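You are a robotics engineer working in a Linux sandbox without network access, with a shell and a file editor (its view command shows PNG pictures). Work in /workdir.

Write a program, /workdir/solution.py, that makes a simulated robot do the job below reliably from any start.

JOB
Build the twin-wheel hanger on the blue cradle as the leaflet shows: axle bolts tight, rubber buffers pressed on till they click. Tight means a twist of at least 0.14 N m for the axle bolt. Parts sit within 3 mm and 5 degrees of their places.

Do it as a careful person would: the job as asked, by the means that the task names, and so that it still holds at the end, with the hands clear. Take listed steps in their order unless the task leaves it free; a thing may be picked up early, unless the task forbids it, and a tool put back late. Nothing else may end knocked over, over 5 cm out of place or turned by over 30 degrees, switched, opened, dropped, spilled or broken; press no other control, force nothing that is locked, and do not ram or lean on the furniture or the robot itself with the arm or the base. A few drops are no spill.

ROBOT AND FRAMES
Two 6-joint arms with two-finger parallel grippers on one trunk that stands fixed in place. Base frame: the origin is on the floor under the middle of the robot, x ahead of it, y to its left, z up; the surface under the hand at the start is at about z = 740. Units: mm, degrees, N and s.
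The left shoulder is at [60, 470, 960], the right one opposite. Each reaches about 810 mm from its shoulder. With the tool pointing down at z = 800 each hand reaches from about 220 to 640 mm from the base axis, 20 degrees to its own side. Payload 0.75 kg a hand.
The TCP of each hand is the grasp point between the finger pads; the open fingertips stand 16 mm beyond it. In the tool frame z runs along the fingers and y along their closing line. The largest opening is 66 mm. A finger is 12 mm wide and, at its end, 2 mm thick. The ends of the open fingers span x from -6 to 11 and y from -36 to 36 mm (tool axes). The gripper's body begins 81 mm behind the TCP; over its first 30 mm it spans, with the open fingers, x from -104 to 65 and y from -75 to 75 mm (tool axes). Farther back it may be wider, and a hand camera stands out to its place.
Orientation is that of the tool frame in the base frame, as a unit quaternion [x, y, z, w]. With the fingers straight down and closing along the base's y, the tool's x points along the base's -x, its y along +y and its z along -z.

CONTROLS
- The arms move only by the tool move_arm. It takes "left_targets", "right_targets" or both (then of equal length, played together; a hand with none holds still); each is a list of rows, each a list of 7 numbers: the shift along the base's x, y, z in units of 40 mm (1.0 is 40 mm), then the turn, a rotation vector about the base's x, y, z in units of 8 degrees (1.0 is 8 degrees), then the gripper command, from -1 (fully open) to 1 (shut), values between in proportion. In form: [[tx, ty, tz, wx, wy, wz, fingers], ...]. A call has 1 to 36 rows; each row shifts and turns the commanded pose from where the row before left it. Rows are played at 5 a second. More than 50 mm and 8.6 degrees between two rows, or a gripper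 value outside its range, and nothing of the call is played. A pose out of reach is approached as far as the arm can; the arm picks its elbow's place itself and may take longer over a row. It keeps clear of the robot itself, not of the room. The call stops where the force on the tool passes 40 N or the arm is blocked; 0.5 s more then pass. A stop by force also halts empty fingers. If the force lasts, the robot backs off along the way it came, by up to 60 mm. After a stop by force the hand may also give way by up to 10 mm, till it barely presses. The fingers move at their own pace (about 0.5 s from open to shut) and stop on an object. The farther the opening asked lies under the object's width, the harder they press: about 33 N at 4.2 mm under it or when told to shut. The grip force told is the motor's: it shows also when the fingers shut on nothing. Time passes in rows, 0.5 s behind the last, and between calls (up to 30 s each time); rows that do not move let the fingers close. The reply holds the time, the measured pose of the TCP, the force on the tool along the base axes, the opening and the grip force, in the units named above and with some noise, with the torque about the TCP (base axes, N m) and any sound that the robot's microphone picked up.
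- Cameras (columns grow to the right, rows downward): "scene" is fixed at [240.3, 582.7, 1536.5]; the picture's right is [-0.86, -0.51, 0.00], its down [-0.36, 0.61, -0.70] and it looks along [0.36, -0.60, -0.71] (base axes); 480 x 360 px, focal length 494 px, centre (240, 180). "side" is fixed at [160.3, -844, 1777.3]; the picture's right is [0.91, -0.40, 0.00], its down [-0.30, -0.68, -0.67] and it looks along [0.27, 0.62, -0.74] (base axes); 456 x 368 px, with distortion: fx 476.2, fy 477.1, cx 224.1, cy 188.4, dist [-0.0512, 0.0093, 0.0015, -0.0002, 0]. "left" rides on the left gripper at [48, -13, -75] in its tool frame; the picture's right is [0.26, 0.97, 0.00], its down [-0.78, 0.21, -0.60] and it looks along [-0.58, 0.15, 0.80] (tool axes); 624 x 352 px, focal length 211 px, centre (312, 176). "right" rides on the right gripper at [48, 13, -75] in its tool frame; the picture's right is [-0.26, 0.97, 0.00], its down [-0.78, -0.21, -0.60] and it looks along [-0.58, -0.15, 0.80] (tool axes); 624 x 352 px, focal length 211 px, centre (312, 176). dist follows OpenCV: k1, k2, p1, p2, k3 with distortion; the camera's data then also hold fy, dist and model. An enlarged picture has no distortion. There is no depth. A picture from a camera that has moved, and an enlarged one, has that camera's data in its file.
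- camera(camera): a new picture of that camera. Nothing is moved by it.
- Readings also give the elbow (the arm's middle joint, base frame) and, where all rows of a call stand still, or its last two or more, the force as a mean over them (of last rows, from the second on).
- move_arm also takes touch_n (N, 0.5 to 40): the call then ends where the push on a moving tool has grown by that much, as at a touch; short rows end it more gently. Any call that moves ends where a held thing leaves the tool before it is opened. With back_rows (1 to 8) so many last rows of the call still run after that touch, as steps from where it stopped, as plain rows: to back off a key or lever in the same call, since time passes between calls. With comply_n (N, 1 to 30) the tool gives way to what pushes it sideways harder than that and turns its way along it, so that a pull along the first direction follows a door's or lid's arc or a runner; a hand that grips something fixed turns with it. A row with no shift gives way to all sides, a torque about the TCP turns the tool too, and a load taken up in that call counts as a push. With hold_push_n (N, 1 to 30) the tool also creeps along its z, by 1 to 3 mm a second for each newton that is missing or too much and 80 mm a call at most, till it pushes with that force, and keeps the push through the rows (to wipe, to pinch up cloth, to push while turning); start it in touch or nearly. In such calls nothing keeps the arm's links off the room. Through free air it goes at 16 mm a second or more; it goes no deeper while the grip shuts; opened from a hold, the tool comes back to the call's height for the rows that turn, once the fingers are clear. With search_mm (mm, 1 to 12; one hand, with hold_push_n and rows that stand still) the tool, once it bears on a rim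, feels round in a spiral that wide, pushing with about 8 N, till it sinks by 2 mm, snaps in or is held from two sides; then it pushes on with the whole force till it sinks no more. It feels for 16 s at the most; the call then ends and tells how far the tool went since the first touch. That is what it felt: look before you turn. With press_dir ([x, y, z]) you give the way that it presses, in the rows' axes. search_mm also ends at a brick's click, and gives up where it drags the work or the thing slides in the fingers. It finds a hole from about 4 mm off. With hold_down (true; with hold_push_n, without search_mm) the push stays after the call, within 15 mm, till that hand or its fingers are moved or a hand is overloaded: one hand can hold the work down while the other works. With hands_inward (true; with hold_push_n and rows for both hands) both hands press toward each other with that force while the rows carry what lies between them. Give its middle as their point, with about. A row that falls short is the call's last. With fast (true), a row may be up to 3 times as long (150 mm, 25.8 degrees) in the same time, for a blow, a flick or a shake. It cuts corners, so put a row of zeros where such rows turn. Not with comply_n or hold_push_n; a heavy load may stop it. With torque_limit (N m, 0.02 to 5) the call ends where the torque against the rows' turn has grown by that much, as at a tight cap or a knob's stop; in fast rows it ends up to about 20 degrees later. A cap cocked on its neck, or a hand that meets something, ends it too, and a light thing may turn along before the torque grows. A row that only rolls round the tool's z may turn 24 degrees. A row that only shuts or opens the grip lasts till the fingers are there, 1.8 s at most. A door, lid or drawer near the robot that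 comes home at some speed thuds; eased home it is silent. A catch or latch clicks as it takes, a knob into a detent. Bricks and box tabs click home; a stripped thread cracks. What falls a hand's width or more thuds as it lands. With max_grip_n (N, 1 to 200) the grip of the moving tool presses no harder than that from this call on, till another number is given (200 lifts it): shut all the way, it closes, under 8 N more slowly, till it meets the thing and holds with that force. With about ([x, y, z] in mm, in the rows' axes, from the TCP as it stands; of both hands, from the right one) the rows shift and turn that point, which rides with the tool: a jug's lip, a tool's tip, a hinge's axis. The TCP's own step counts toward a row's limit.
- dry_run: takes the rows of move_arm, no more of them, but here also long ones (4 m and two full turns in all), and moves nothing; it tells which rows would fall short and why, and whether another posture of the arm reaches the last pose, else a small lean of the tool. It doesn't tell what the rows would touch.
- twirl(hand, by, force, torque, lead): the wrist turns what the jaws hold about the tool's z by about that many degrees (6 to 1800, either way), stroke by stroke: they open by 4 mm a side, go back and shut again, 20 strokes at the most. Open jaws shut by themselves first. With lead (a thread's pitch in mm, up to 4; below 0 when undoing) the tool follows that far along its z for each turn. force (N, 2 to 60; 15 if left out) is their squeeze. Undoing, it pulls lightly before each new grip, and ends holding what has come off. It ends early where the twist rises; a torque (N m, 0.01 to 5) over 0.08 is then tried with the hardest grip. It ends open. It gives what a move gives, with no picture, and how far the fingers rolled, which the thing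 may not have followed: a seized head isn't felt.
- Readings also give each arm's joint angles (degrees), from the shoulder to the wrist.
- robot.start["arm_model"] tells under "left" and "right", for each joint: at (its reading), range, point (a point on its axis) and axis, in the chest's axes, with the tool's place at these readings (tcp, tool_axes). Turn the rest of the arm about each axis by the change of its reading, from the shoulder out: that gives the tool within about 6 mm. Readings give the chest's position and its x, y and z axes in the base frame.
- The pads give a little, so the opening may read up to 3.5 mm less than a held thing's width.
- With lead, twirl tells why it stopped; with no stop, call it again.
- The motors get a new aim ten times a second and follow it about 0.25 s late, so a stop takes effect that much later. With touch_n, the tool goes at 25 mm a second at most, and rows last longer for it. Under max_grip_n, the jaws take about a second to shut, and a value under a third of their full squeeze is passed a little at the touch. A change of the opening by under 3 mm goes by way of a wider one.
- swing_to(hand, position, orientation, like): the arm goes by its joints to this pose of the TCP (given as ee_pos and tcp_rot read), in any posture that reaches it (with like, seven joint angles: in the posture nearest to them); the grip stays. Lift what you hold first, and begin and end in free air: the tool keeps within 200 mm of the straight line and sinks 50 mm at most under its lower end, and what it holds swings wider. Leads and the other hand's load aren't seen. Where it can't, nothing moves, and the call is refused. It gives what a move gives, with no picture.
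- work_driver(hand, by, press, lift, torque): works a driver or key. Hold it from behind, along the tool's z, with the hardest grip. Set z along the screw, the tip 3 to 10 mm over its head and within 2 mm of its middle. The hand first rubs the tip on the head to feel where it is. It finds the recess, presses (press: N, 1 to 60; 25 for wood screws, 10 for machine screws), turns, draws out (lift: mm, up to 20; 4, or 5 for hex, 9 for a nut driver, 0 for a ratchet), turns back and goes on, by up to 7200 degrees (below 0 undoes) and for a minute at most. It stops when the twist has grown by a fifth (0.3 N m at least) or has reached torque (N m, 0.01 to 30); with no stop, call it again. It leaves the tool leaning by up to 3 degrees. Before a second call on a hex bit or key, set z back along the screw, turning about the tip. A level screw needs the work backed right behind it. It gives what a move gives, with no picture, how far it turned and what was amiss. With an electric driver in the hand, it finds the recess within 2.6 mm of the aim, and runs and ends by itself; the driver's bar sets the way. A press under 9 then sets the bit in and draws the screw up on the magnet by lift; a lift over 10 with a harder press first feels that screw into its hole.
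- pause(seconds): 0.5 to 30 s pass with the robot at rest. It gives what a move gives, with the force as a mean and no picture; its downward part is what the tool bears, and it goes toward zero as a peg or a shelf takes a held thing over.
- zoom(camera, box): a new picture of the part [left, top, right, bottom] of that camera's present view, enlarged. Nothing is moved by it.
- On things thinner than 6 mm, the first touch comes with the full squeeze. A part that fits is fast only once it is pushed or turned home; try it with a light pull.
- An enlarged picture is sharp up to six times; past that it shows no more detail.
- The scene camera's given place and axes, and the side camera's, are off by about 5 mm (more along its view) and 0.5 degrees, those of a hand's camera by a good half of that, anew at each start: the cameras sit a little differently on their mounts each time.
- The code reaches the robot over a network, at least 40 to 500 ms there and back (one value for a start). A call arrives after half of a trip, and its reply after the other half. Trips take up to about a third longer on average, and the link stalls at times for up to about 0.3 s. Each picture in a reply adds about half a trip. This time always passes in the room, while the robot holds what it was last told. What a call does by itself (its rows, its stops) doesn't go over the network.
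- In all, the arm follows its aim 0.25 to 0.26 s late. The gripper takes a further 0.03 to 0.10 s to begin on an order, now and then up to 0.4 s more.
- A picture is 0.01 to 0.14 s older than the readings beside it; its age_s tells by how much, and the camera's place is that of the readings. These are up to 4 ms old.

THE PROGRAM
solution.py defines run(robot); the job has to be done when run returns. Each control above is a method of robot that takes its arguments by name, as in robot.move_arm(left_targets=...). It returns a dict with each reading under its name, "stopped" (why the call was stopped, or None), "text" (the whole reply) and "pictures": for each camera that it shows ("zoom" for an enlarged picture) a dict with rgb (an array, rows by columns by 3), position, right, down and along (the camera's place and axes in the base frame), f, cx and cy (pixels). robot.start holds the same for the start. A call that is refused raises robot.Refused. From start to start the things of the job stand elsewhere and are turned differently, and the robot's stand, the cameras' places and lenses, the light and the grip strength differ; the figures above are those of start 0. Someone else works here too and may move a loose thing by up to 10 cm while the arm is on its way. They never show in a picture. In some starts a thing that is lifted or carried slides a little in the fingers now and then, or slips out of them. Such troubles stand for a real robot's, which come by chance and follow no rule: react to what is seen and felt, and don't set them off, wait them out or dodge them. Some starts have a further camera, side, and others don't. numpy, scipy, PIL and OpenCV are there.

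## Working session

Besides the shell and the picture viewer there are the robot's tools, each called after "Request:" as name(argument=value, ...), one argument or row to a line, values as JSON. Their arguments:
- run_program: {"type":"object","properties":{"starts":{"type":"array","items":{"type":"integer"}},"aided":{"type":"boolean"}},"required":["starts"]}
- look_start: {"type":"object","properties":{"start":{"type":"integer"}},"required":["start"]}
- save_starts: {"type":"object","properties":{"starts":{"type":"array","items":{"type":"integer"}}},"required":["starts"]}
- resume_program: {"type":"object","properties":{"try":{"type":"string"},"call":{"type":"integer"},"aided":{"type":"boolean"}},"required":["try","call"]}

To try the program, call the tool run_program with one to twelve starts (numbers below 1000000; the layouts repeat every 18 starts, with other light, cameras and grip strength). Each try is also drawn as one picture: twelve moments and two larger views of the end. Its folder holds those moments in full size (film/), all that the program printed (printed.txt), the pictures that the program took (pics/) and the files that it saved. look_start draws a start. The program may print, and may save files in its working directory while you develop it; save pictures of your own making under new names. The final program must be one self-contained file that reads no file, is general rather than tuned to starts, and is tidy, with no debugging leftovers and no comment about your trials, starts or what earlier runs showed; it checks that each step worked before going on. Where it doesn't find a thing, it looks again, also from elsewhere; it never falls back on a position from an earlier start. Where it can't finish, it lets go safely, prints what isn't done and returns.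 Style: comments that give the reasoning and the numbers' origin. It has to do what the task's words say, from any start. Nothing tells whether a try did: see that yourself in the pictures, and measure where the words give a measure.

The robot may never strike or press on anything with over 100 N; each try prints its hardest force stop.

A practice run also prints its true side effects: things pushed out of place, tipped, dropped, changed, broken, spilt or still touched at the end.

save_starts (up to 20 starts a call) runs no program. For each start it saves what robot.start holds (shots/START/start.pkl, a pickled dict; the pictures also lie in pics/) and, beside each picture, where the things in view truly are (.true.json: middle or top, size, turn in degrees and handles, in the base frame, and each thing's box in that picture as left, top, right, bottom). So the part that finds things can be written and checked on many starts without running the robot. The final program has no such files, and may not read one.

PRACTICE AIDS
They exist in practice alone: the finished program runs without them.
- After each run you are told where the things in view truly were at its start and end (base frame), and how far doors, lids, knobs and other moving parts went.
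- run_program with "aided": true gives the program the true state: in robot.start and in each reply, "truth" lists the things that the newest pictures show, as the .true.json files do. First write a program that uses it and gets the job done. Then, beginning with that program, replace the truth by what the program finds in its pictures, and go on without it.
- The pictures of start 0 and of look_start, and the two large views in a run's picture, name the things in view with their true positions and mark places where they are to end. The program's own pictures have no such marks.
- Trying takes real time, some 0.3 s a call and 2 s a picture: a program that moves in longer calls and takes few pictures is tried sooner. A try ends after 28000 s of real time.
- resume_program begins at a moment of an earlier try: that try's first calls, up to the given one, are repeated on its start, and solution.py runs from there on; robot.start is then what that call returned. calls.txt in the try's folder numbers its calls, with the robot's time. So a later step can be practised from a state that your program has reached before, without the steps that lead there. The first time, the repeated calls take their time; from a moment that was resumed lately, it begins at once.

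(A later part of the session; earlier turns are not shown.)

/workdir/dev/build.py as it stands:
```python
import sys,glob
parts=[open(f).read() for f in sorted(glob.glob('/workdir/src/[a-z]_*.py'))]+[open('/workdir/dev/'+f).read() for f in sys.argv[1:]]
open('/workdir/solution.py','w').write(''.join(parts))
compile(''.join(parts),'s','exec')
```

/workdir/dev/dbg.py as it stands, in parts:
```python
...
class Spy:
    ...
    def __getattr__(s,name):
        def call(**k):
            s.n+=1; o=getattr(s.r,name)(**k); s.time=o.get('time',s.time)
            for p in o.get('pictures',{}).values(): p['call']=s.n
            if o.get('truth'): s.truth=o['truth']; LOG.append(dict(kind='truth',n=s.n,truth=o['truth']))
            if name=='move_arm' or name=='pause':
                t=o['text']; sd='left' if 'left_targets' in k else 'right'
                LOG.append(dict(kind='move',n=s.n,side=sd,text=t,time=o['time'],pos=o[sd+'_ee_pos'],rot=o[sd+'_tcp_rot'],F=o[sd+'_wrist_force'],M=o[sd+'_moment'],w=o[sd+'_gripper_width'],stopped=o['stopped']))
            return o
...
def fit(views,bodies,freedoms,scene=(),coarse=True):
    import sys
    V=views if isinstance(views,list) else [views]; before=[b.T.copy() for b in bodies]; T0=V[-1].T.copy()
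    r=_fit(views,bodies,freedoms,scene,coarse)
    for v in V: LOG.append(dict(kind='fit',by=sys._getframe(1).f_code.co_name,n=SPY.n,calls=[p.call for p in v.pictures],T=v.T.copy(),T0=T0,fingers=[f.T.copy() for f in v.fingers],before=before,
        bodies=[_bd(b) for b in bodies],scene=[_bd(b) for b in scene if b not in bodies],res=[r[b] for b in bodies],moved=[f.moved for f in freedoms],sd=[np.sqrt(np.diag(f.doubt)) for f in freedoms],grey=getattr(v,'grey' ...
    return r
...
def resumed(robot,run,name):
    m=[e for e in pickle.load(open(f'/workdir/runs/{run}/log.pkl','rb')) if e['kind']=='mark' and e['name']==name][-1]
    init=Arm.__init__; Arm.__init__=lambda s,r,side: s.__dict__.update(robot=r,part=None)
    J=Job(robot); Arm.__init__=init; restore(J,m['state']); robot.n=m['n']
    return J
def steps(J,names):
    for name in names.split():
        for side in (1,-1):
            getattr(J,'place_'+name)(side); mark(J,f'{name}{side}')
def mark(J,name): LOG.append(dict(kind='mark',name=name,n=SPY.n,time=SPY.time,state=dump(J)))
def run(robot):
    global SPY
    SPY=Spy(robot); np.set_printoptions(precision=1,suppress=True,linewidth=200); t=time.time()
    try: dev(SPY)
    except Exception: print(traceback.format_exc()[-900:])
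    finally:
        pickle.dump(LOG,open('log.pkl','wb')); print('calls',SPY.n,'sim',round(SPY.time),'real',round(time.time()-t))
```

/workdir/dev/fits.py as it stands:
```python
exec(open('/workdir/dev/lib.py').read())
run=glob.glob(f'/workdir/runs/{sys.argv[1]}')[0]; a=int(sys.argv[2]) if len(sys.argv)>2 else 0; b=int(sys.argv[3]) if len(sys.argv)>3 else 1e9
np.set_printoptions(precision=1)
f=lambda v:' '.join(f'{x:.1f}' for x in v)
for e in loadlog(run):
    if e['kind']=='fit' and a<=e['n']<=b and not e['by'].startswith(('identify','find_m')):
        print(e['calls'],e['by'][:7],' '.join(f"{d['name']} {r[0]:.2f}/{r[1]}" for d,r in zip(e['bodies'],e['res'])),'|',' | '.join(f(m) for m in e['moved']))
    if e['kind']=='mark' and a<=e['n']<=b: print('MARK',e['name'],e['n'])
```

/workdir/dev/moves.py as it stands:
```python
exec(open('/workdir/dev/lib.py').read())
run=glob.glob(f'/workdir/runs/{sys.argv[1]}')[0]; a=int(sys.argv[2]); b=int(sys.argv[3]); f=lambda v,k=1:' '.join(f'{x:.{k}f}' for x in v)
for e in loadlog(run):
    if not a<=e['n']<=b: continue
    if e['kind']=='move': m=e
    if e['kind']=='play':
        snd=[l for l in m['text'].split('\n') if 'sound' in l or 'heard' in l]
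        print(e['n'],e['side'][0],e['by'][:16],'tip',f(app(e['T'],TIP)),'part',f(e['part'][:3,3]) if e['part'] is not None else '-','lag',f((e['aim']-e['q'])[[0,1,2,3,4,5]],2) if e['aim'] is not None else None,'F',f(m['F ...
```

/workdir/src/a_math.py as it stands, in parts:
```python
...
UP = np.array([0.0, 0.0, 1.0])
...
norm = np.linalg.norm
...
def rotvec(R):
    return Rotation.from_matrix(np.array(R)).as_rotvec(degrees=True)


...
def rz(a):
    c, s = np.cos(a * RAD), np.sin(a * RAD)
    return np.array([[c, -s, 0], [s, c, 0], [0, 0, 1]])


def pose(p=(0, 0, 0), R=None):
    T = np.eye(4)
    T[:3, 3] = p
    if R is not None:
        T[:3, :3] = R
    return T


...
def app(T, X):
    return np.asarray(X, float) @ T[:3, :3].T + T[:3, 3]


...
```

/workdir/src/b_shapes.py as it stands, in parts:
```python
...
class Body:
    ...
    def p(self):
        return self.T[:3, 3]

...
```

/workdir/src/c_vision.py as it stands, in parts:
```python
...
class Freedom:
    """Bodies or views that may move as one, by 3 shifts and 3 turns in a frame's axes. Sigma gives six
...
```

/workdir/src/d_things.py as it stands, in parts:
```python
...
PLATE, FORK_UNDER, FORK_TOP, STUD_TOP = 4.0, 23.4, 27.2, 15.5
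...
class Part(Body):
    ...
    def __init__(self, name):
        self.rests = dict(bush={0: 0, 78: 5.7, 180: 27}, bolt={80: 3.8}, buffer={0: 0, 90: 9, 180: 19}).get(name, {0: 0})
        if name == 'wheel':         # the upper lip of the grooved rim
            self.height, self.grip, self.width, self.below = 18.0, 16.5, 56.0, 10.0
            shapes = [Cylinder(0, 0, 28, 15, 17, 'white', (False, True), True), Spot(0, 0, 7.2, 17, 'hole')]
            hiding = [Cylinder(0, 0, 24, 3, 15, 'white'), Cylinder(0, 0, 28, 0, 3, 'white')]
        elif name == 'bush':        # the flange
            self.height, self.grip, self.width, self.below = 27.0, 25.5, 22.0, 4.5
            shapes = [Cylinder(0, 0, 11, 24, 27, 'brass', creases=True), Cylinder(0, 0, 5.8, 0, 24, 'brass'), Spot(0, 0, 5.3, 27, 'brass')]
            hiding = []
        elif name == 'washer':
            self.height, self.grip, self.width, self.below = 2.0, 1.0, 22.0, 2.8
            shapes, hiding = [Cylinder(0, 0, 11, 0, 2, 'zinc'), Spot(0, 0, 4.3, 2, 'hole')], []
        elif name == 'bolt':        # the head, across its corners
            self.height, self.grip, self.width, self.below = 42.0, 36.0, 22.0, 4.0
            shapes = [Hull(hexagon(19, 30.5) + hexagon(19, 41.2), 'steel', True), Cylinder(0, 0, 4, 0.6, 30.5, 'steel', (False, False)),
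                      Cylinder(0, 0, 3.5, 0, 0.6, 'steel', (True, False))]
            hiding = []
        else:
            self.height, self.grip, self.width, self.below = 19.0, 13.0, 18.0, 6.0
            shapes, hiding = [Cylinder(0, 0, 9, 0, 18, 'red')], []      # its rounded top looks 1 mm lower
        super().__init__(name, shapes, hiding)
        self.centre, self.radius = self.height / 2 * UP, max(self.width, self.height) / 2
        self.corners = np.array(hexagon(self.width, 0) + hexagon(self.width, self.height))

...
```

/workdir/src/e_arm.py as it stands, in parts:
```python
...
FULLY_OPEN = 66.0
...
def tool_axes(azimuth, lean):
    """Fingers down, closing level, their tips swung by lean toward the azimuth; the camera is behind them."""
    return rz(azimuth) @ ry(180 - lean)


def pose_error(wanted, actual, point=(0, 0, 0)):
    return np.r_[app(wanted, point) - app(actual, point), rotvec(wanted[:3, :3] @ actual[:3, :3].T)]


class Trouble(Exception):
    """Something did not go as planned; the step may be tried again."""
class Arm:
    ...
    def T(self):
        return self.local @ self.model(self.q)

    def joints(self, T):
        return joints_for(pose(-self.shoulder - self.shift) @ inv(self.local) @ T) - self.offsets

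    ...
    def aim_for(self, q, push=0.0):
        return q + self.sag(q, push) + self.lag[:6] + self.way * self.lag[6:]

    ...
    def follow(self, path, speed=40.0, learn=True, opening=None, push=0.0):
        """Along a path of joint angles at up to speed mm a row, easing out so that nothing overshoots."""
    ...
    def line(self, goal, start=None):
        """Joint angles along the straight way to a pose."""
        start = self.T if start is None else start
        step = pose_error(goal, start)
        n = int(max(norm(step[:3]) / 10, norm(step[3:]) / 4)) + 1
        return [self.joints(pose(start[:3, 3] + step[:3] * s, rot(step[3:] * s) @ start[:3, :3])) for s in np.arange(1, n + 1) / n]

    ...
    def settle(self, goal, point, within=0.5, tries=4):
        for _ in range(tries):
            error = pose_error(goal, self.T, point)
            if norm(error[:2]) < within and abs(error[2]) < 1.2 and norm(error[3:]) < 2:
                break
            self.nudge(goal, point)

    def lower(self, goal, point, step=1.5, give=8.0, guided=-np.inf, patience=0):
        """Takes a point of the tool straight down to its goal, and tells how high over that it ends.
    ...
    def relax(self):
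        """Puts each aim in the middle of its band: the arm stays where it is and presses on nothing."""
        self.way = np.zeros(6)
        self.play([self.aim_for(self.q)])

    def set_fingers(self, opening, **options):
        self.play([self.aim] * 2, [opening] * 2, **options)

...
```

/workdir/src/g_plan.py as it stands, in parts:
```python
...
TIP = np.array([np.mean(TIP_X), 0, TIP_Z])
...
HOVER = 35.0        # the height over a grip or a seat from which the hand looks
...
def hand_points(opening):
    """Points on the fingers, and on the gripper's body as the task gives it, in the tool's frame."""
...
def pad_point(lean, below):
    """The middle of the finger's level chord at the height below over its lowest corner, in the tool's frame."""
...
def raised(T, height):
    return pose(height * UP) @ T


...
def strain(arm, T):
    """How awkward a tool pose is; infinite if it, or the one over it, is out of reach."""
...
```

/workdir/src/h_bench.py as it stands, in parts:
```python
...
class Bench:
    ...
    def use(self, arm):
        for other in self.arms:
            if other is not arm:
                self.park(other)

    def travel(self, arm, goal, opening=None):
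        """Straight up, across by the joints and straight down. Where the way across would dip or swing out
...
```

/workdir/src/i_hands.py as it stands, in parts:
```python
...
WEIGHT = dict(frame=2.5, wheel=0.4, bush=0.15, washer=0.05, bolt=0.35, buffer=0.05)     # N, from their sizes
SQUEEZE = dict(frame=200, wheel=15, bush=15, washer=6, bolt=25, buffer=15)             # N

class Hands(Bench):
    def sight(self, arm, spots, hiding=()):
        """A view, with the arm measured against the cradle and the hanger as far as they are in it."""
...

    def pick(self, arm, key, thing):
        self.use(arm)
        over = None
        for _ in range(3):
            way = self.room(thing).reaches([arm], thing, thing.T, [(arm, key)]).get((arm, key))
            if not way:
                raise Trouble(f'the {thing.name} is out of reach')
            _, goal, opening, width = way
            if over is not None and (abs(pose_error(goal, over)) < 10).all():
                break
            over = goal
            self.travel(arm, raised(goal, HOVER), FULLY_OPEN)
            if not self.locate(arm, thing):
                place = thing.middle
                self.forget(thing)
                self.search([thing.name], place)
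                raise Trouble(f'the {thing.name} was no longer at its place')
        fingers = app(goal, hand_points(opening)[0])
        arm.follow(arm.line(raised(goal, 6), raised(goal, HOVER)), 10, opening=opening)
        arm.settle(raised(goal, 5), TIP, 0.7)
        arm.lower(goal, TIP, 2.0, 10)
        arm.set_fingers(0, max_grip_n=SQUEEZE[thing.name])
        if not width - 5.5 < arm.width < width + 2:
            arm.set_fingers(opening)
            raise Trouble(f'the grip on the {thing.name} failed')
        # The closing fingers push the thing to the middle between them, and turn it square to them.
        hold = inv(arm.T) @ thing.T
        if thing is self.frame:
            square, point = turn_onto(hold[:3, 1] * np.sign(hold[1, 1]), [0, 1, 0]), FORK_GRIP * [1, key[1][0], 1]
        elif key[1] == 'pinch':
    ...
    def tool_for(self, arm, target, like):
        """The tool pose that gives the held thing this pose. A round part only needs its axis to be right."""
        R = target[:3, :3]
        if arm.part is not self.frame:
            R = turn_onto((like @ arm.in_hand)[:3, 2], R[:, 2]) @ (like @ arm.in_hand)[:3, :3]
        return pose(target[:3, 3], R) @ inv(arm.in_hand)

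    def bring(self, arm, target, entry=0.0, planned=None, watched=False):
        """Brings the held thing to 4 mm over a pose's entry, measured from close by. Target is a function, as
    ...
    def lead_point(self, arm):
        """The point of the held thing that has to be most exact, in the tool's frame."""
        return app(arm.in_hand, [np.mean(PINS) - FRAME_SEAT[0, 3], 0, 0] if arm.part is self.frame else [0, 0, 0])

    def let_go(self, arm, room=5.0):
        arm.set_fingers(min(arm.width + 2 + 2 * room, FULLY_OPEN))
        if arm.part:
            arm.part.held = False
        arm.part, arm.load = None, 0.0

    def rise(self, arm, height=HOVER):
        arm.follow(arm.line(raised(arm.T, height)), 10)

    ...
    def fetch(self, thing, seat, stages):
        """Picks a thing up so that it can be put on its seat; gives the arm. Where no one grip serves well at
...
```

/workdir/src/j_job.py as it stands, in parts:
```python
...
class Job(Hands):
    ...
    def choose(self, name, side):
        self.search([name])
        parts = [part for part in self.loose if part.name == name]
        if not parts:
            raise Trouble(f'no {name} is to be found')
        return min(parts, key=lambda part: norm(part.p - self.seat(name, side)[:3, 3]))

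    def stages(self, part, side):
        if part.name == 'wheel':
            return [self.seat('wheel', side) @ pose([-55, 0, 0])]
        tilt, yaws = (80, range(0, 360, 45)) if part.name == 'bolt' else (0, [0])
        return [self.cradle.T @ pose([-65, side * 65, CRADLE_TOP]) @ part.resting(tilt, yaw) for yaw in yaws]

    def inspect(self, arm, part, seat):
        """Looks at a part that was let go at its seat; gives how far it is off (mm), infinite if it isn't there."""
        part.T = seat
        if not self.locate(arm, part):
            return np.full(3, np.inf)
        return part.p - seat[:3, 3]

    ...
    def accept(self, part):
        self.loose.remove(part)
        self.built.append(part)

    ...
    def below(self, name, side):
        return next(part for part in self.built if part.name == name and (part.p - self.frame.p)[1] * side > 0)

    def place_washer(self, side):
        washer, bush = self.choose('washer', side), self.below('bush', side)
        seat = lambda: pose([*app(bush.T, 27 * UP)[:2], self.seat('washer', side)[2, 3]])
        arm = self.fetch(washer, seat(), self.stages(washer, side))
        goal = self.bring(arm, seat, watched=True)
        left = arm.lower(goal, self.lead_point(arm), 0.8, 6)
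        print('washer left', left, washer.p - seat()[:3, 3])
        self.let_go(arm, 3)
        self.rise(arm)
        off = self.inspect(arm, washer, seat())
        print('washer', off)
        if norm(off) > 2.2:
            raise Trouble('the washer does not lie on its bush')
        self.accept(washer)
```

View /workdir/dev/m.png

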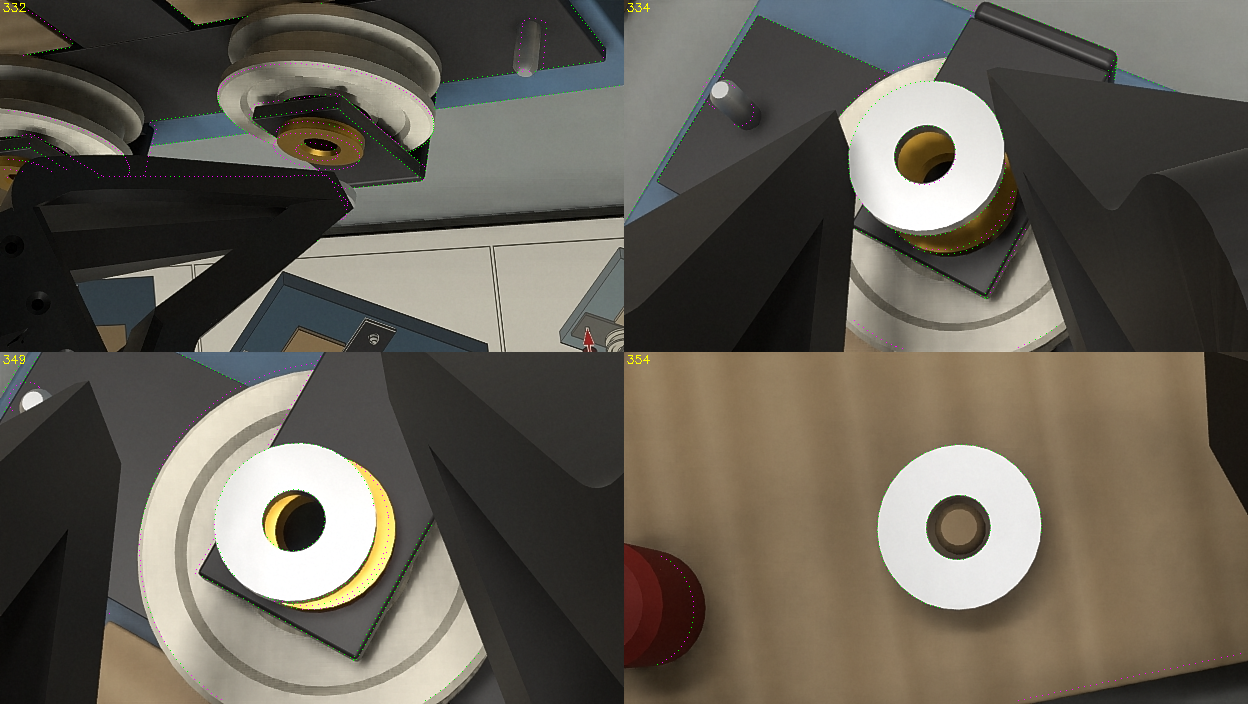

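```bash
cd /workdir; sed -n '1,2p;307,309p' runs/017_start0/calls.txt | cut -c1-200; python3 - <<'EOF'
s=open('src/d_things.py').read()
s=s.replace("self.below = 2.0, 1.0, 22.0, 2.8","self.below = 2.0, 1.0, 22.0, 4.2")
open('src/d_things.py','w').write(s)
s=open('src/i_hands.py').read()
s=s.replace("washer=6","washer=12")
s=s.replace("""        fingers = app(goal, hand_points(opening)[0])
        arm.follow(arm.line(raised(goal, 6), raised(goal, HOVER)), 10, opening=opening)
        arm.settle(raised(goal, 5), TIP, 0.7)
        arm.lower(goal, TIP, 2.0, 10)
        arm.set_fingers(0""","""        self.descend(arm, goal, opening)
        arm.set_fingers(0""")
s=s.replace("""    def pick(self, arm, key, thing):""","""    def descend(self, arm, goal, opening):
        \"\"\"From the height of a look, takes the open fingers down round a thing.\"\"\"
        arm.follow(arm.line(raised(goal, 7), raised(goal, HOVER)), 10, opening=opening)
        arm.settle(raised(goal, 6), TIP, 1.0, 3)
        arm.lower(goal, TIP, 2.0, 10)

    def pick(self, arm, key, thing):""")
s=s.replace("""    def let_go(self""","""    def finger_depth(self, arm, tool):
        \"\"\"The height of the fingers' lowest corner with the tool in this pose.\"\"\"
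        return app(tool, hand_points(arm.width)[0])[:, 2].min()

    def let_go(self""")
open('src/i_hands.py','w').write(s)
s=open('src/j_job.py').read()
a=s.index("    def place_washer")
s=s[:a]+'''    def place_washer(self, side):
        washer, bush = self.choose('washer', side), self.below('bush', side)
        seat = lambda: pose([*app(bush.T, 27 * UP)[:2], self.seat('washer', side)[2, 3]])
        if norm(washer.p - seat()[:3, 3]) > 6:
            # The fingertips reach under the washer, so it is let go with them just over the flange.
            arm = self.fetch(washer, seat(), self.stages(washer, side))
            goal = self.bring(arm, seat, 2.0, watched=True)
            over = raised(goal, seat()[2, 3] + 0.5 - self.finger_depth(arm, goal))
            arm.lower(over, self.lead_point(arm), 0.8, 6)
            arm.settle(over, self.lead_point(arm), 0.6, 3)
            print('washer held', washer.p - seat()[:3, 3])
            self.let_go(arm, 4)
            self.square_up(arm, raised(goal, seat()[2, 3] - 2.5 - self.finger_depth(arm, goal)))
            off = self.inspect(arm, washer, seat())
        else:
            off = washer.p - seat()[:3, 3]
        print('washer', off)
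        if not norm(off[:2]) < 2.2:
            raise Trouble('the washer does not lie on its bush')
        self.accept(washer)

    def square_up(self, arm, goal):
        """A washer is as wide as the flange under it: a light squeeze on both brings them into line."""
        arm.lower(goal, TIP, 1.5, 8)
        opening = arm.opening
        arm.set_fingers(0, max_grip_n=6)
        arm.set_fingers(opening)
        self.rise(arm)

    def place_bolt(self, side):
        bolt, washer = self.choose('bolt', side), self.below('washer', side)
        seat = lambda: raised(self.seat('bolt', side), 1.5)
        mouth = lambda: pose([*washer.p[:2], seat()[2, 3]])
        arm = self.fetch(bolt, raised(seat(), 18), self.stages(bolt, side))
        entry = 29.0
        goal = self.bring(arm, mouth, entry, watched=True)
        point = self.lead_point(arm)
        left = arm.lower(raised(goal, entry - 2), point, 0.8, 6, patience=30)
        print('bolt first', left, bolt.p - mouth()[:3, 3])
        if left < 1:
            goal = self.tool_for(arm, seat(), goal)
            stop = max(washer.p[2] + 4 - self.finger_depth(arm, goal), 0)
            left = arm.lower(raised(goal, stop), point, 1.5, 8, patience=20)
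            print('bolt second', stop, left, bolt.p - seat()[:3, 3])
        if bolt.p[2] > seat()[2, 3] + entry - 7:
            raise Trouble('the bolt does not go in')
        self.let_go(arm)
        self.rise(arm)
        self.accept(bolt)
        self.find_head(arm, bolt, side)

    def find_head(self, arm, bolt, side):
        seat = self.seat('bolt', side)
        view = self.sight(arm, [(app(seat, 36 * UP), 22)])
        options = []
        for yaw in (0, 20, 40):
            bolt.T = raised(seat, 1.5) @ pose(R=rz(yaw))
            options.append((fit(view, [bolt], [Freedom(bolt, [1, 1, 1.5, 1, 1, 8], pose(app(seat, 36 * UP)))], self.known)[bolt], bolt.T))
        found, bolt.T = max(options, key=lambda option: option[0])
        print('head', found, bolt.p - seat[:3, 3], rotvec(bolt.T[:3, :3]))

    def tighten(self, side):
        bolt = self.below('bolt', side)
        head = lambda: app(bolt.T, bolt.grip * UP)
        def tool(azimuth, lean):
            R = tool_axes(azimuth, lean)
            return pose(head() - R @ pad_point(lean, 3.5), R)
        options = [(sum(strain(arm, tool(azimuth - turn, lean)) for turn in (0, 30, 60)), arm, azimuth, lean)
                   for arm in self.arms for azimuth in range(0, 360, 10) for lean in (-50, -45, -40, -35, -30, 30, 35, 40, 45, 50)]
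        cost, arm, azimuth, lean = min(options, key=lambda option: option[0])
        print('turn', cost, arm.side, azimuth, lean)
        self.use(arm)
        self.travel(arm, raised(tool(azimuth, lean), HOVER), FULLY_OPEN)
        self.find_head(arm, bolt, side)
        self.descend(arm, tool(azimuth, lean), 34)
        for stroke in range(20):
            arm.set_fingers(0, max_grip_n=200)
            row = []
            for a in (0, 20, 40):
                arm.follow([arm.joints(tool(azimuth - a - b, lean)) for b in range(2, 22, 2)], 20, learn=False, push=2)
                row.append(f'{(arm.aim - arm.aim_for(arm.q))[5]:.1f}/{arm.moment[2]:.2f}/{arm.width:.1f}')
            print(stroke, *row, pose_error(arm.T, tool(azimuth - 60, lean), TIP), arm.text.split('chest axes')[1].split('\\n', 1)[1:])
            arm.set_fingers(34)
            arm.follow([arm.joints(tool(azimuth - a, lean)) for a in range(56, -1, -4)], 35)
            arm.settle(tool(azimuth, lean), TIP, 1.0, 2)
        self.rise(arm)
        self.find_head(arm, bolt, side)

    def place_buffer(self, side):
        buffer, seat = self.choose('buffer', side), lambda: self.seat('buffer', side)
        arm = self.fetch(buffer, seat(), self.stages(buffer, side))
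        entry = STUD_TOP - PLATE
        goal = self.bring(arm, seat, entry, watched=True)
        point = self.lead_point(arm)
        left = arm.lower(goal, point, 1.0, 8, entry - 4, 20)
        print('buffer left', left, buffer.p - seat()[:3, 3])
        arm.set_fingers(0, max_grip_n=200)
        for push in (6, 10, 14, 18, 22, 26, 30):
            arm.follow([arm.q], learn=False, push=push)
            print(push, buffer.p - seat()[:3, 3], arm.force, arm.width, arm.text.split('chest axes')[1].split('\\n', 1)[1:])
        arm.relax()
        self.let_go(arm)
        self.rise(arm)
        print('buffer', self.inspect(arm, buffer, seat()))
        self.accept(buffer)
'''
open('src/j_job.py','w').write(s)
s=open('dev/dbg.py').read()
s=s.replace("s.n+=1; o=getattr(s.r,name)(**k);","s.n+=1; t0=time.time(); o=getattr(s.r,name)(**k); TM[name]=TM.get(name,0)+time.time()-t0;").replace("LOG=[]\n","LOG=[]; TM={}\n",1)
s=s.replace("'real',round(time.time()-t))","'real',round(time.time()-t),'cpu',round(time.process_time()),{k:round(v) for k,v in TM.items()})")
s=s.replace("print(traceback.format_exc()[-900:])","print(' < '.join(f'{f.name}:{f.lineno}' for f in traceback.extract_tb(__import__('sys').exc_info()[2])[::-1]),traceback.format_exc().strip().split('\\n')[-1])")
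open('dev/dbg.py','w').write(s)
EOF
cat > dev/x.py <<'EOF'
def dev(robot):
    J=resumed(robot,'017_start0','bush-1')
    steps(J,'washer')
    J.place_buffer(-1); mark(J,'buffer-1')
    J.place_bolt(1); mark(J,'bolt1')
    J.tighten(1); mark(J,'tight1')
EOF
python3 dev/build.py dbg.py x.py
```

```text
1 2.1 s swing_to
2 3.6 s swing_to
307 422.2 s zoom
308 428.5 s move_arm
309 436.5 s move_arm
```

Request:
resume_program(
  try="017_start0",
  call=307,
)

```text
start 0: the program ran to its end; ended at 795 s after 240 calls; force stops 0; side effects: none; picture: runs/018_start0/film.png
truly, at the start (base frame, mm): hanger frame middle [592.0, 225.0, 767.0], turned -76.0 degrees; nylon wheel middle [421.0, 29.0, 749.0], turned 155.0 degrees; brass bush middle [598.0, -167.0, 773.0], turned -84.0 degrees; axle washer middle [548.0, -172.0, 770.0], turned -84.0 degrees; nylon wheel middle [410.0, -346.0, 749.0], turned 171.0 degrees; brass bush middle [603.0, -219.0, 773.0], turned -84.0 degrees; axle washer middle [553.0, -224.0, 770.0], turned -84.0 degrees; axle bolt middle [581.0, -300.0, 747.0], turned -135.0 degrees; rubber buffer middle [498.0, -177.0, 769.0], turned -84.0 degrees; axle bolt middle [407.0, -231.0, 747.0], turned -14.0 degrees; rubber buffer middle [503.0, -229.0, 769.0], turned -84.0 degrees; coil spring middle [395.0, -430.0, 751.0], turned -95.0 degrees; nylon guide middle [485.0, -395.0, 753.0], turned -84.0 degrees; nylon guide middle [475.0, -455.0, 753.0], turned -98.0 degrees; axle board middle [575.0, -195.0, 756.0], turned -84.0 degrees; latch plate middle [595.0, -435.0, 749.0], turned -87.0 degrees
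truly, at the end (base frame, mm): hanger frame middle [546.0, -7.0, 777.0], turned -94.0 degrees; nylon wheel middle [598.0, 39.0, 772.0], turned 107.0 degrees; brass bush middle [598.0, 39.0, 776.0], turned 29.0 degrees; axle washer middle [600.0, 39.0, 791.0], turned -83.0 degrees; nylon wheel middle [591.0, -60.0, 772.0], turned 11.0 degrees; brass bush middle [591.0, -60.0, 776.0], turned -137.0 degrees; axle washer middle [593.0, -59.0, 791.0], turned -157.0 degrees; axle bolt middle [581.0, -300.0, 747.0], turned -135.0 degrees; rubber buffer middle [587.0, -116.0, 773.0], turned 168.0 degrees; axle bolt middle [599.0, 39.0, 784.0], turned -53.0 degrees; rubber buffer middle [501.0, -230.0, 769.0], turned -84.0 degrees; frame rest middle [580.0, 235.0, 746.0], turned -173.0 degrees; axle board middle [574.0, -196.0, 756.0], turned -84.0 degrees; leaflet middle [834.0, -53.0, 873.0], turned -92.0 degrees; coil spring middle [395.0, -430.0, 751.0], turned -95.0 degrees; nylon guide middle [475.0, -455.0, 753.0], turned -98.0 degrees
plan washer right (-50, 'top') 12.6 False
washer held [0.2 0.3 4.5]
washer [1.4 0.1 0.7]
plan washer right (-35, 'top') 3.0 False
washer held [0.4 0.2 0.3]
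washer [0.8 0.2 0.5]
plan buffer right (-25, 'top') 1.7 False
buffer left 0.5886861283287317 [-0.9  1.   0.6]
6 [-0.8  1.   0.5] [-2.7 -2.   6.5] 16.8 []
10 [-0.5  1.1  0.4] [-6.1 -4.4 12.4] 16.8 []
14 [-0.4  0.9  0.2] [-7.5 -4.9 16.5] 16.8 []
18 [-0.4  0.9  0.1] [-6.5 -6.1 19.2] 16.8 []
22 [-0.2  0.7  0. ] [-5.4 -5.7 22.9] 16.8 []
26 [-0.2  0.7 -0.1] [-6.9 -5.9 24.9] 16.8 []
30 [-0.2  0.8 -0.2] [-7.1 -5.4 27.3] 16.8 []
buffer [-0.6  1.7 -0.4]
plan bolt right (-55, 'top') 8.2 False
bolt first 0.3947716657221463 [ 0.2 -0.7 27.4]
bolt second 1.6195566501857002 -0.11064855049698963 [-0.2 -0.5  1.5]
head (0.8095238095238095, 147) [0.  1.5 3.3] [ 1.  -0.5  4. ]
turn 6.990047338538558 left 180 -40
head (0.8809523809523809, 126) [ 0.5 -0.1  3.3] [-0.4 -0.7  3.8]
play:736 < _pl:1726 < follow:759 < tighten:1668 < dev:1761 < run:1752 <run_path>.Trouble: the left arm was stopped: stopped in row 7 (left hand): the held thing left the tool; the commanded pose is now the measured one
calls 547 sim 795 real 573 cpu 21 {'move_arm': 488, 'camera': 27, 'zoom': 38}
```

```bash
cd /workdir; python3 dev/moves.py 018_start0 500 547 | cut -c1-190; python3 dev/fits.py 018_start0 440
```

```text
500 r nudge<lower tip 578.8 50.9 824.6 part 576.9 47.5 790.4 lag 0.38 -0.73 -1.04 -0.28 0.02 0.33 F -1 -1 0 Mz 0.01 w 20.8 
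501 r nudge<lower tip 578.4 51.1 824.4 part 576.5 47.7 790.3 lag 0.43 -0.73 -0.93 -0.89 0.02 0.89 F 0 -1 0 Mz -0.02 w 20.8 
502 r nudge<lower tip 577.3 51.0 822.6 part 575.3 47.5 788.4 lag 0.43 -0.78 -0.88 -1.12 -0.27 0.97 F -3 -2 1 Mz -0.01 w 20.8 
503 r nudge<lower tip 578.5 51.3 823.4 part 576.7 47.8 789.2 lag 0.43 -0.78 -0.71 -1.36 -0.37 1.07 F 0 -0 -0 Mz 0.01 w 20.8 
504 r nudge<lower tip 578.1 49.8 821.5 part 576.6 45.8 787.4 lag 0.40 -0.62 -0.99 -0.57 -0.12 0.83 F -1 -1 0 Mz -0.02 w 20.8 
505 r nudge<lower tip 577.6 49.6 820.7 part 575.9 45.6 786.6 lag 0.43 -0.54 -0.99 -0.44 -0.18 0.71 F -1 -0 1 Mz 0.0 w 20.8 
506 r nudge<lower tip 577.6 49.9 819.6 part 575.9 46.0 785.5 lag 0.45 -0.58 -0.94 -0.75 -0.10 1.04 F -2 0 1 Mz 0.01 w 20.8 
507 r nudge<lower tip 577.3 49.8 818.7 part 575.3 45.9 784.6 lag 0.44 -0.59 -0.67 -0.05 -0.48 0.19 F -3 -3 2 Mz -0.04 w 20.8 
508 r nudge<lower tip 577.0 50.3 814.9 part 574.9 46.2 780.8 lag 0.44 -1.02 -0.13 0.11 -1.06 0.05 F -4 -4 0 Mz -0.01 w 20.8 
509 r nudge<lower tip 577.1 50.6 813.6 part 575.0 46.5 779.5 lag 0.42 -1.13 0.12 0.13 -1.30 -0.06 F -3 -2 2 Mz 0.0 w 20.8 
510 r nudge<lower tip 577.2 50.9 813.1 part 575.1 46.9 779.1 lag 0.42 -1.05 0.01 -0.65 -1.17 0.47 F -2 -1 1 Mz 0.02 w 20.8 
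511 r nudge<lower tip 578.5 51.2 814.4 part 576.7 47.3 780.3 lag 0.43 -0.93 0.03 -1.18 -0.83 0.92 F -1 1 1 Mz 0.01 w 20.8 
512 r nudge<lower tip 578.3 50.4 811.9 part 576.6 46.1 777.8 lag 0.39 -0.94 -0.01 -0.66 -0.39 0.60 F -2 -1 0 Mz 0.0 w 20.8 
513 r nudge<lower tip 576.9 50.2 809.5 part 575.0 45.9 775.4 lag 0.35 -0.89 -0.21 -0.70 -0.31 0.65 F 2 1 1 Mz 0.04 w 20.8 
514 r nudge<lower tip 576.8 50.2 809.0 part 574.9 45.9 774.9 lag 0.29 -0.68 -0.49 -0.66 -0.30 0.62 F -1 -1 1 Mz 0.03 w 20.8 
515 r nudge<lower tip 576.7 50.3 808.6 part 574.7 46.0 774.6 lag 0.34 -0.57 -0.53 -1.12 -0.56 1.01 F -1 0 1 Mz 0.01 w 20.8 
516 r nudge<lower tip 577.0 50.4 805.4 part 575.1 46.0 771.3 lag 0.30 -0.82 -0.33 -0.98 -0.58 0.78 F -2 -2 1 Mz -0.05 w 20.8 
517 r nudge<lower tip 577.0 50.1 804.7 part 575.2 45.6 770.7 lag 0.30 -0.68 -0.42 -0.77 -0.67 0.85 F -3 -1 2 Mz 0.05 w 20.8 
518 r nudge<lower tip 577.0 50.1 804.3 part 575.2 45.6 770.3 lag 0.30 -0.53 -0.56 -0.79 -0.72 1.01 F -2 0 2 Mz 0.04 w 20.8 
519 r nudge<lower tip 577.9 50.0 804.0 part 576.1 45.8 770.0 lag 0.31 -0.35 -0.95 -1.50 -0.15 1.62 F -0 1 1 Mz 0.04 w 20.8 
520 r nudge<lower tip 577.9 50.0 801.8 part 576.0 45.7 767.8 lag 0.38 -0.57 -0.62 -1.56 -0.40 1.75 F -1 -1 1 Mz 0.01 w 20.8 
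521 r nudge<lower tip 576.9 49.8 800.2 part 574.9 45.4 766.1 lag 0.37 -0.48 -0.76 -1.45 -0.48 1.71 F -1 -2 2 Mz 0.0 w 20.8 
522 r nudge<lower tip 577.3 49.6 798.4 part 575.2 45.3 764.3 lag 0.40 -0.45 -0.95 -1.77 -0.40 1.86 F -1 -1 1 Mz -0.03 w 20.8 
523 r nudge<lower tip 577.6 49.6 795.5 part 575.3 45.2 761.5 lag 0.33 -0.68 -0.57 -0.31 -0.64 0.21 F -6 -5 4 Mz 0.07 w 20.8 
524 r set_fingers<let_ tip 577.5 50.2 795.9 part 575.1 45.8 761.8 lag 0.32 -0.76 -0.34 -0.25 -0.84 -0.05 F 2 2 -1 Mz 0.01 w 32.8 
525 r follow<rise tip 576.4 50.7 824.5 part - lag 0.37 -2.93 0.01 -0.77 -0.22 0.99 F 3 2 -2 Mz -0.04 w 32.8 
528 r follow<travel tip 318.6 -471.1 986.9 part - lag -0.12 -1.04 0.06 0.08 0.03 -0.56 F 2 0 1 Mz -0.06 w 32.8 
529 l follow<travel tip 579.6 48.5 833.5 part - lag -0.29 -0.26 -1.67 0.26 0.19 0.40 F -3 4 1 Mz 0.0 w 65.7 
532 l follow<descend tip 577.7 48.4 800.9 part - lag -0.22 -0.51 -0.74 0.28 -0.20 -0.20 F -0 0 1 Mz 0.02 w 33.8 
533 l nudge<settle tip 578.0 47.7 801.1 part - lag -0.17 -0.49 -0.85 0.45 -0.47 0.01 F -2 2 0 Mz 0.05 w 33.8 
534 l nudge<settle tip 579.5 46.8 802.4 part - lag -0.17 -0.52 -0.80 0.41 -0.49 -0.22 F -2 2 0 Mz 0.01 w 33.8 
535 l nudge<lower tip 580.7 46.4 803.2 part - lag -0.19 -0.36 -0.80 0.12 -0.32 -0.11 F -0 1 1 Mz 0.04 w 33.8 
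536 l nudge<lower tip 580.2 46.6 800.8 part - lag -0.21 -0.30 -1.15 -0.34 0.19 0.52 F 2 -1 0 Mz 0.03 w 33.8 
537 l nudge<lower tip 578.9 46.2 799.2 part - lag -0.21 -0.21 -1.21 0.07 0.23 0.27 F -1 1 0 Mz -0.01 w 33.8 
538 l nudge<lower tip 578.8 46.1 799.0 part - lag -0.20 -0.13 -1.21 0.33 0.22 0.21 F -1 1 1 Mz 0.02 w 33.8 
539 l nudge<lower tip 579.7 47.1 798.4 part - lag -0.18 -0.17 -1.28 -0.06 0.24 0.10 F -1 0 1 Mz 0.02 w 33.8 
540 l nudge<lower tip 579.8 46.9 798.4 part - lag -0.18 -0.09 -1.40 -0.28 0.33 0.36 F -0 0 1 Mz -0.01 w 33.8 
541 l nudge<lower tip 579.7 46.9 798.0 part - lag -0.22 -0.10 -1.29 -0.06 0.22 0.08 F -0 1 1 Mz -0.03 w 33.8 
542 l nudge<lower tip 579.6 46.9 797.9 part - lag -0.19 -0.12 -1.18 -0.10 0.01 -0.01 F -1 -0 1 Mz 0.04 w 33.8 
543 l nudge<lower tip 579.4 46.8 797.7 part - lag -0.17 -0.07 -1.21 -0.12 -0.05 -0.04 F -0 1 1 Mz 0.0 w 33.8 
544 l set_fingers<tigh tip 579.4 46.7 797.5 part - lag -0.16 -0.11 -1.17 -0.13 -0.05 -0.03 F -1 2 4 Mz 0.0 w 20.4 
545 l follow<tighten tip 579.3 45.5 797.3 part - lag 0.06 -1.91 -0.17 0.18 -0.36 -0.06 F 1 -2 0 Mz 0.04 w 20.4 
547 l follow<tighten tip 580.4 50.0 804.8 part - lag None F -1 -0 1 Mz 0.02 w 0.0 stopped in row 7 (left hand): the held thing left the tool; the commanded pose is now the measured one
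[449, 450] sight cradle 0.96/164 frame 0.88/241 | 0.2 -0.1 -0.4 0.1 0.1 0.0 | 0.1 -0.1 0.0 0.0 -0.0 -0.4
[449, 450] locate buffer 1.00/84 | -0.6 1.7 -0.4 0.0 -0.0 -0.0 | 0.0 0.0 0.2 -0.0 0.0 0.0
MARK buffer-1 450
[454] orient cradle 0.99/139 | -0.5 -0.4 0.2 -0.1 0.2 0.1
[461] orient cradle 0.99/101 | -0.6 0.1 -0.0 0.1 0.1 0.0
[467] orient cradle 0.92/119 | -0.1 -0.6 -0.1 -0.2 0.1 -0.1
[473, 474] sight cradle 1.00/143 frame 0.81/154 | -1.0 -0.6 -0.5 -0.1 -0.0 0.2 | 0.0 -0.0 -0.0 0.0 0.0 0.0
[473, 474] locate bolt 0.62/152 | 0.0 -0.7 -0.1 0.2 0.0 0.9 | -0.1 0.0 0.4 -0.0 0.0 -0.0
[485, 486] sight cradle 0.92/26 frame 0.91/128 | -0.0 0.2 1.0 0.2 -0.0 0.1 | 0.0 0.1 -0.0 -0.0 0.0 0.1
[485, 486] measure bolt 0.67/121 | 0.5 -0.2 0.2 0.7 1.4 0.2
[489, 490] sight cradle 1.00/163 frame 0.78/406 | -0.6 -0.7 -0.3 0.2 -0.5 0.1 | -0.1 0.2 -0.0 -0.0 0.0 -0.2
[491, 492] sight cradle 0.99/88 frame 0.81/131 | 0.1 0.9 0.5 0.1 -0.1 0.1 | 0.0 0.1 0.0 0.0 -0.0 0.1
[489, 490] measure bolt 0.68/234 | -0.5 -0.1 0.8 -0.1 -1.7 -0.2
[491, 492] measure bolt 0.68/234 | -0.5 -0.1 0.8 -0.1 -1.7 -0.2
[526, 527] sight cradle 0.97/67 frame 0.81/248 | 0.1 0.7 0.4 0.1 -0.0 0.2 | 0.0 0.1 0.0 0.0 -0.0 0.4
[526, 527] find_he bolt 0.78/147 | -0.2 0.9 1.8 1.1 -0.7 4.5
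[526, 527] find_he bolt 0.81/147 | -0.2 0.9 1.8 1.1 -0.4 -15.2
[526, 527] find_he bolt 0.52/151 | -0.3 0.7 2.3 0.3 -0.2 1.4
MARK bolt1 527
[530, 531] sight cradle 0.98/210 frame 0.89/351 | -0.1 -0.0 0.3 -0.0 -0.1 0.2 | -0.2 0.5 -0.0 -0.0 0.0 -0.2
[530, 531] find_he bolt 0.88/126 | 0.1 0.2 1.8 -0.4 -0.7 4.2
[530, 531] find_he bolt 0.54/118 | 0.1 0.1 1.7 -0.0 -0.1 2.8
[530, 531] find_he bolt 0.48/128 | 0.1 0.1 1.2 -0.1 -0.1 -2.2
```

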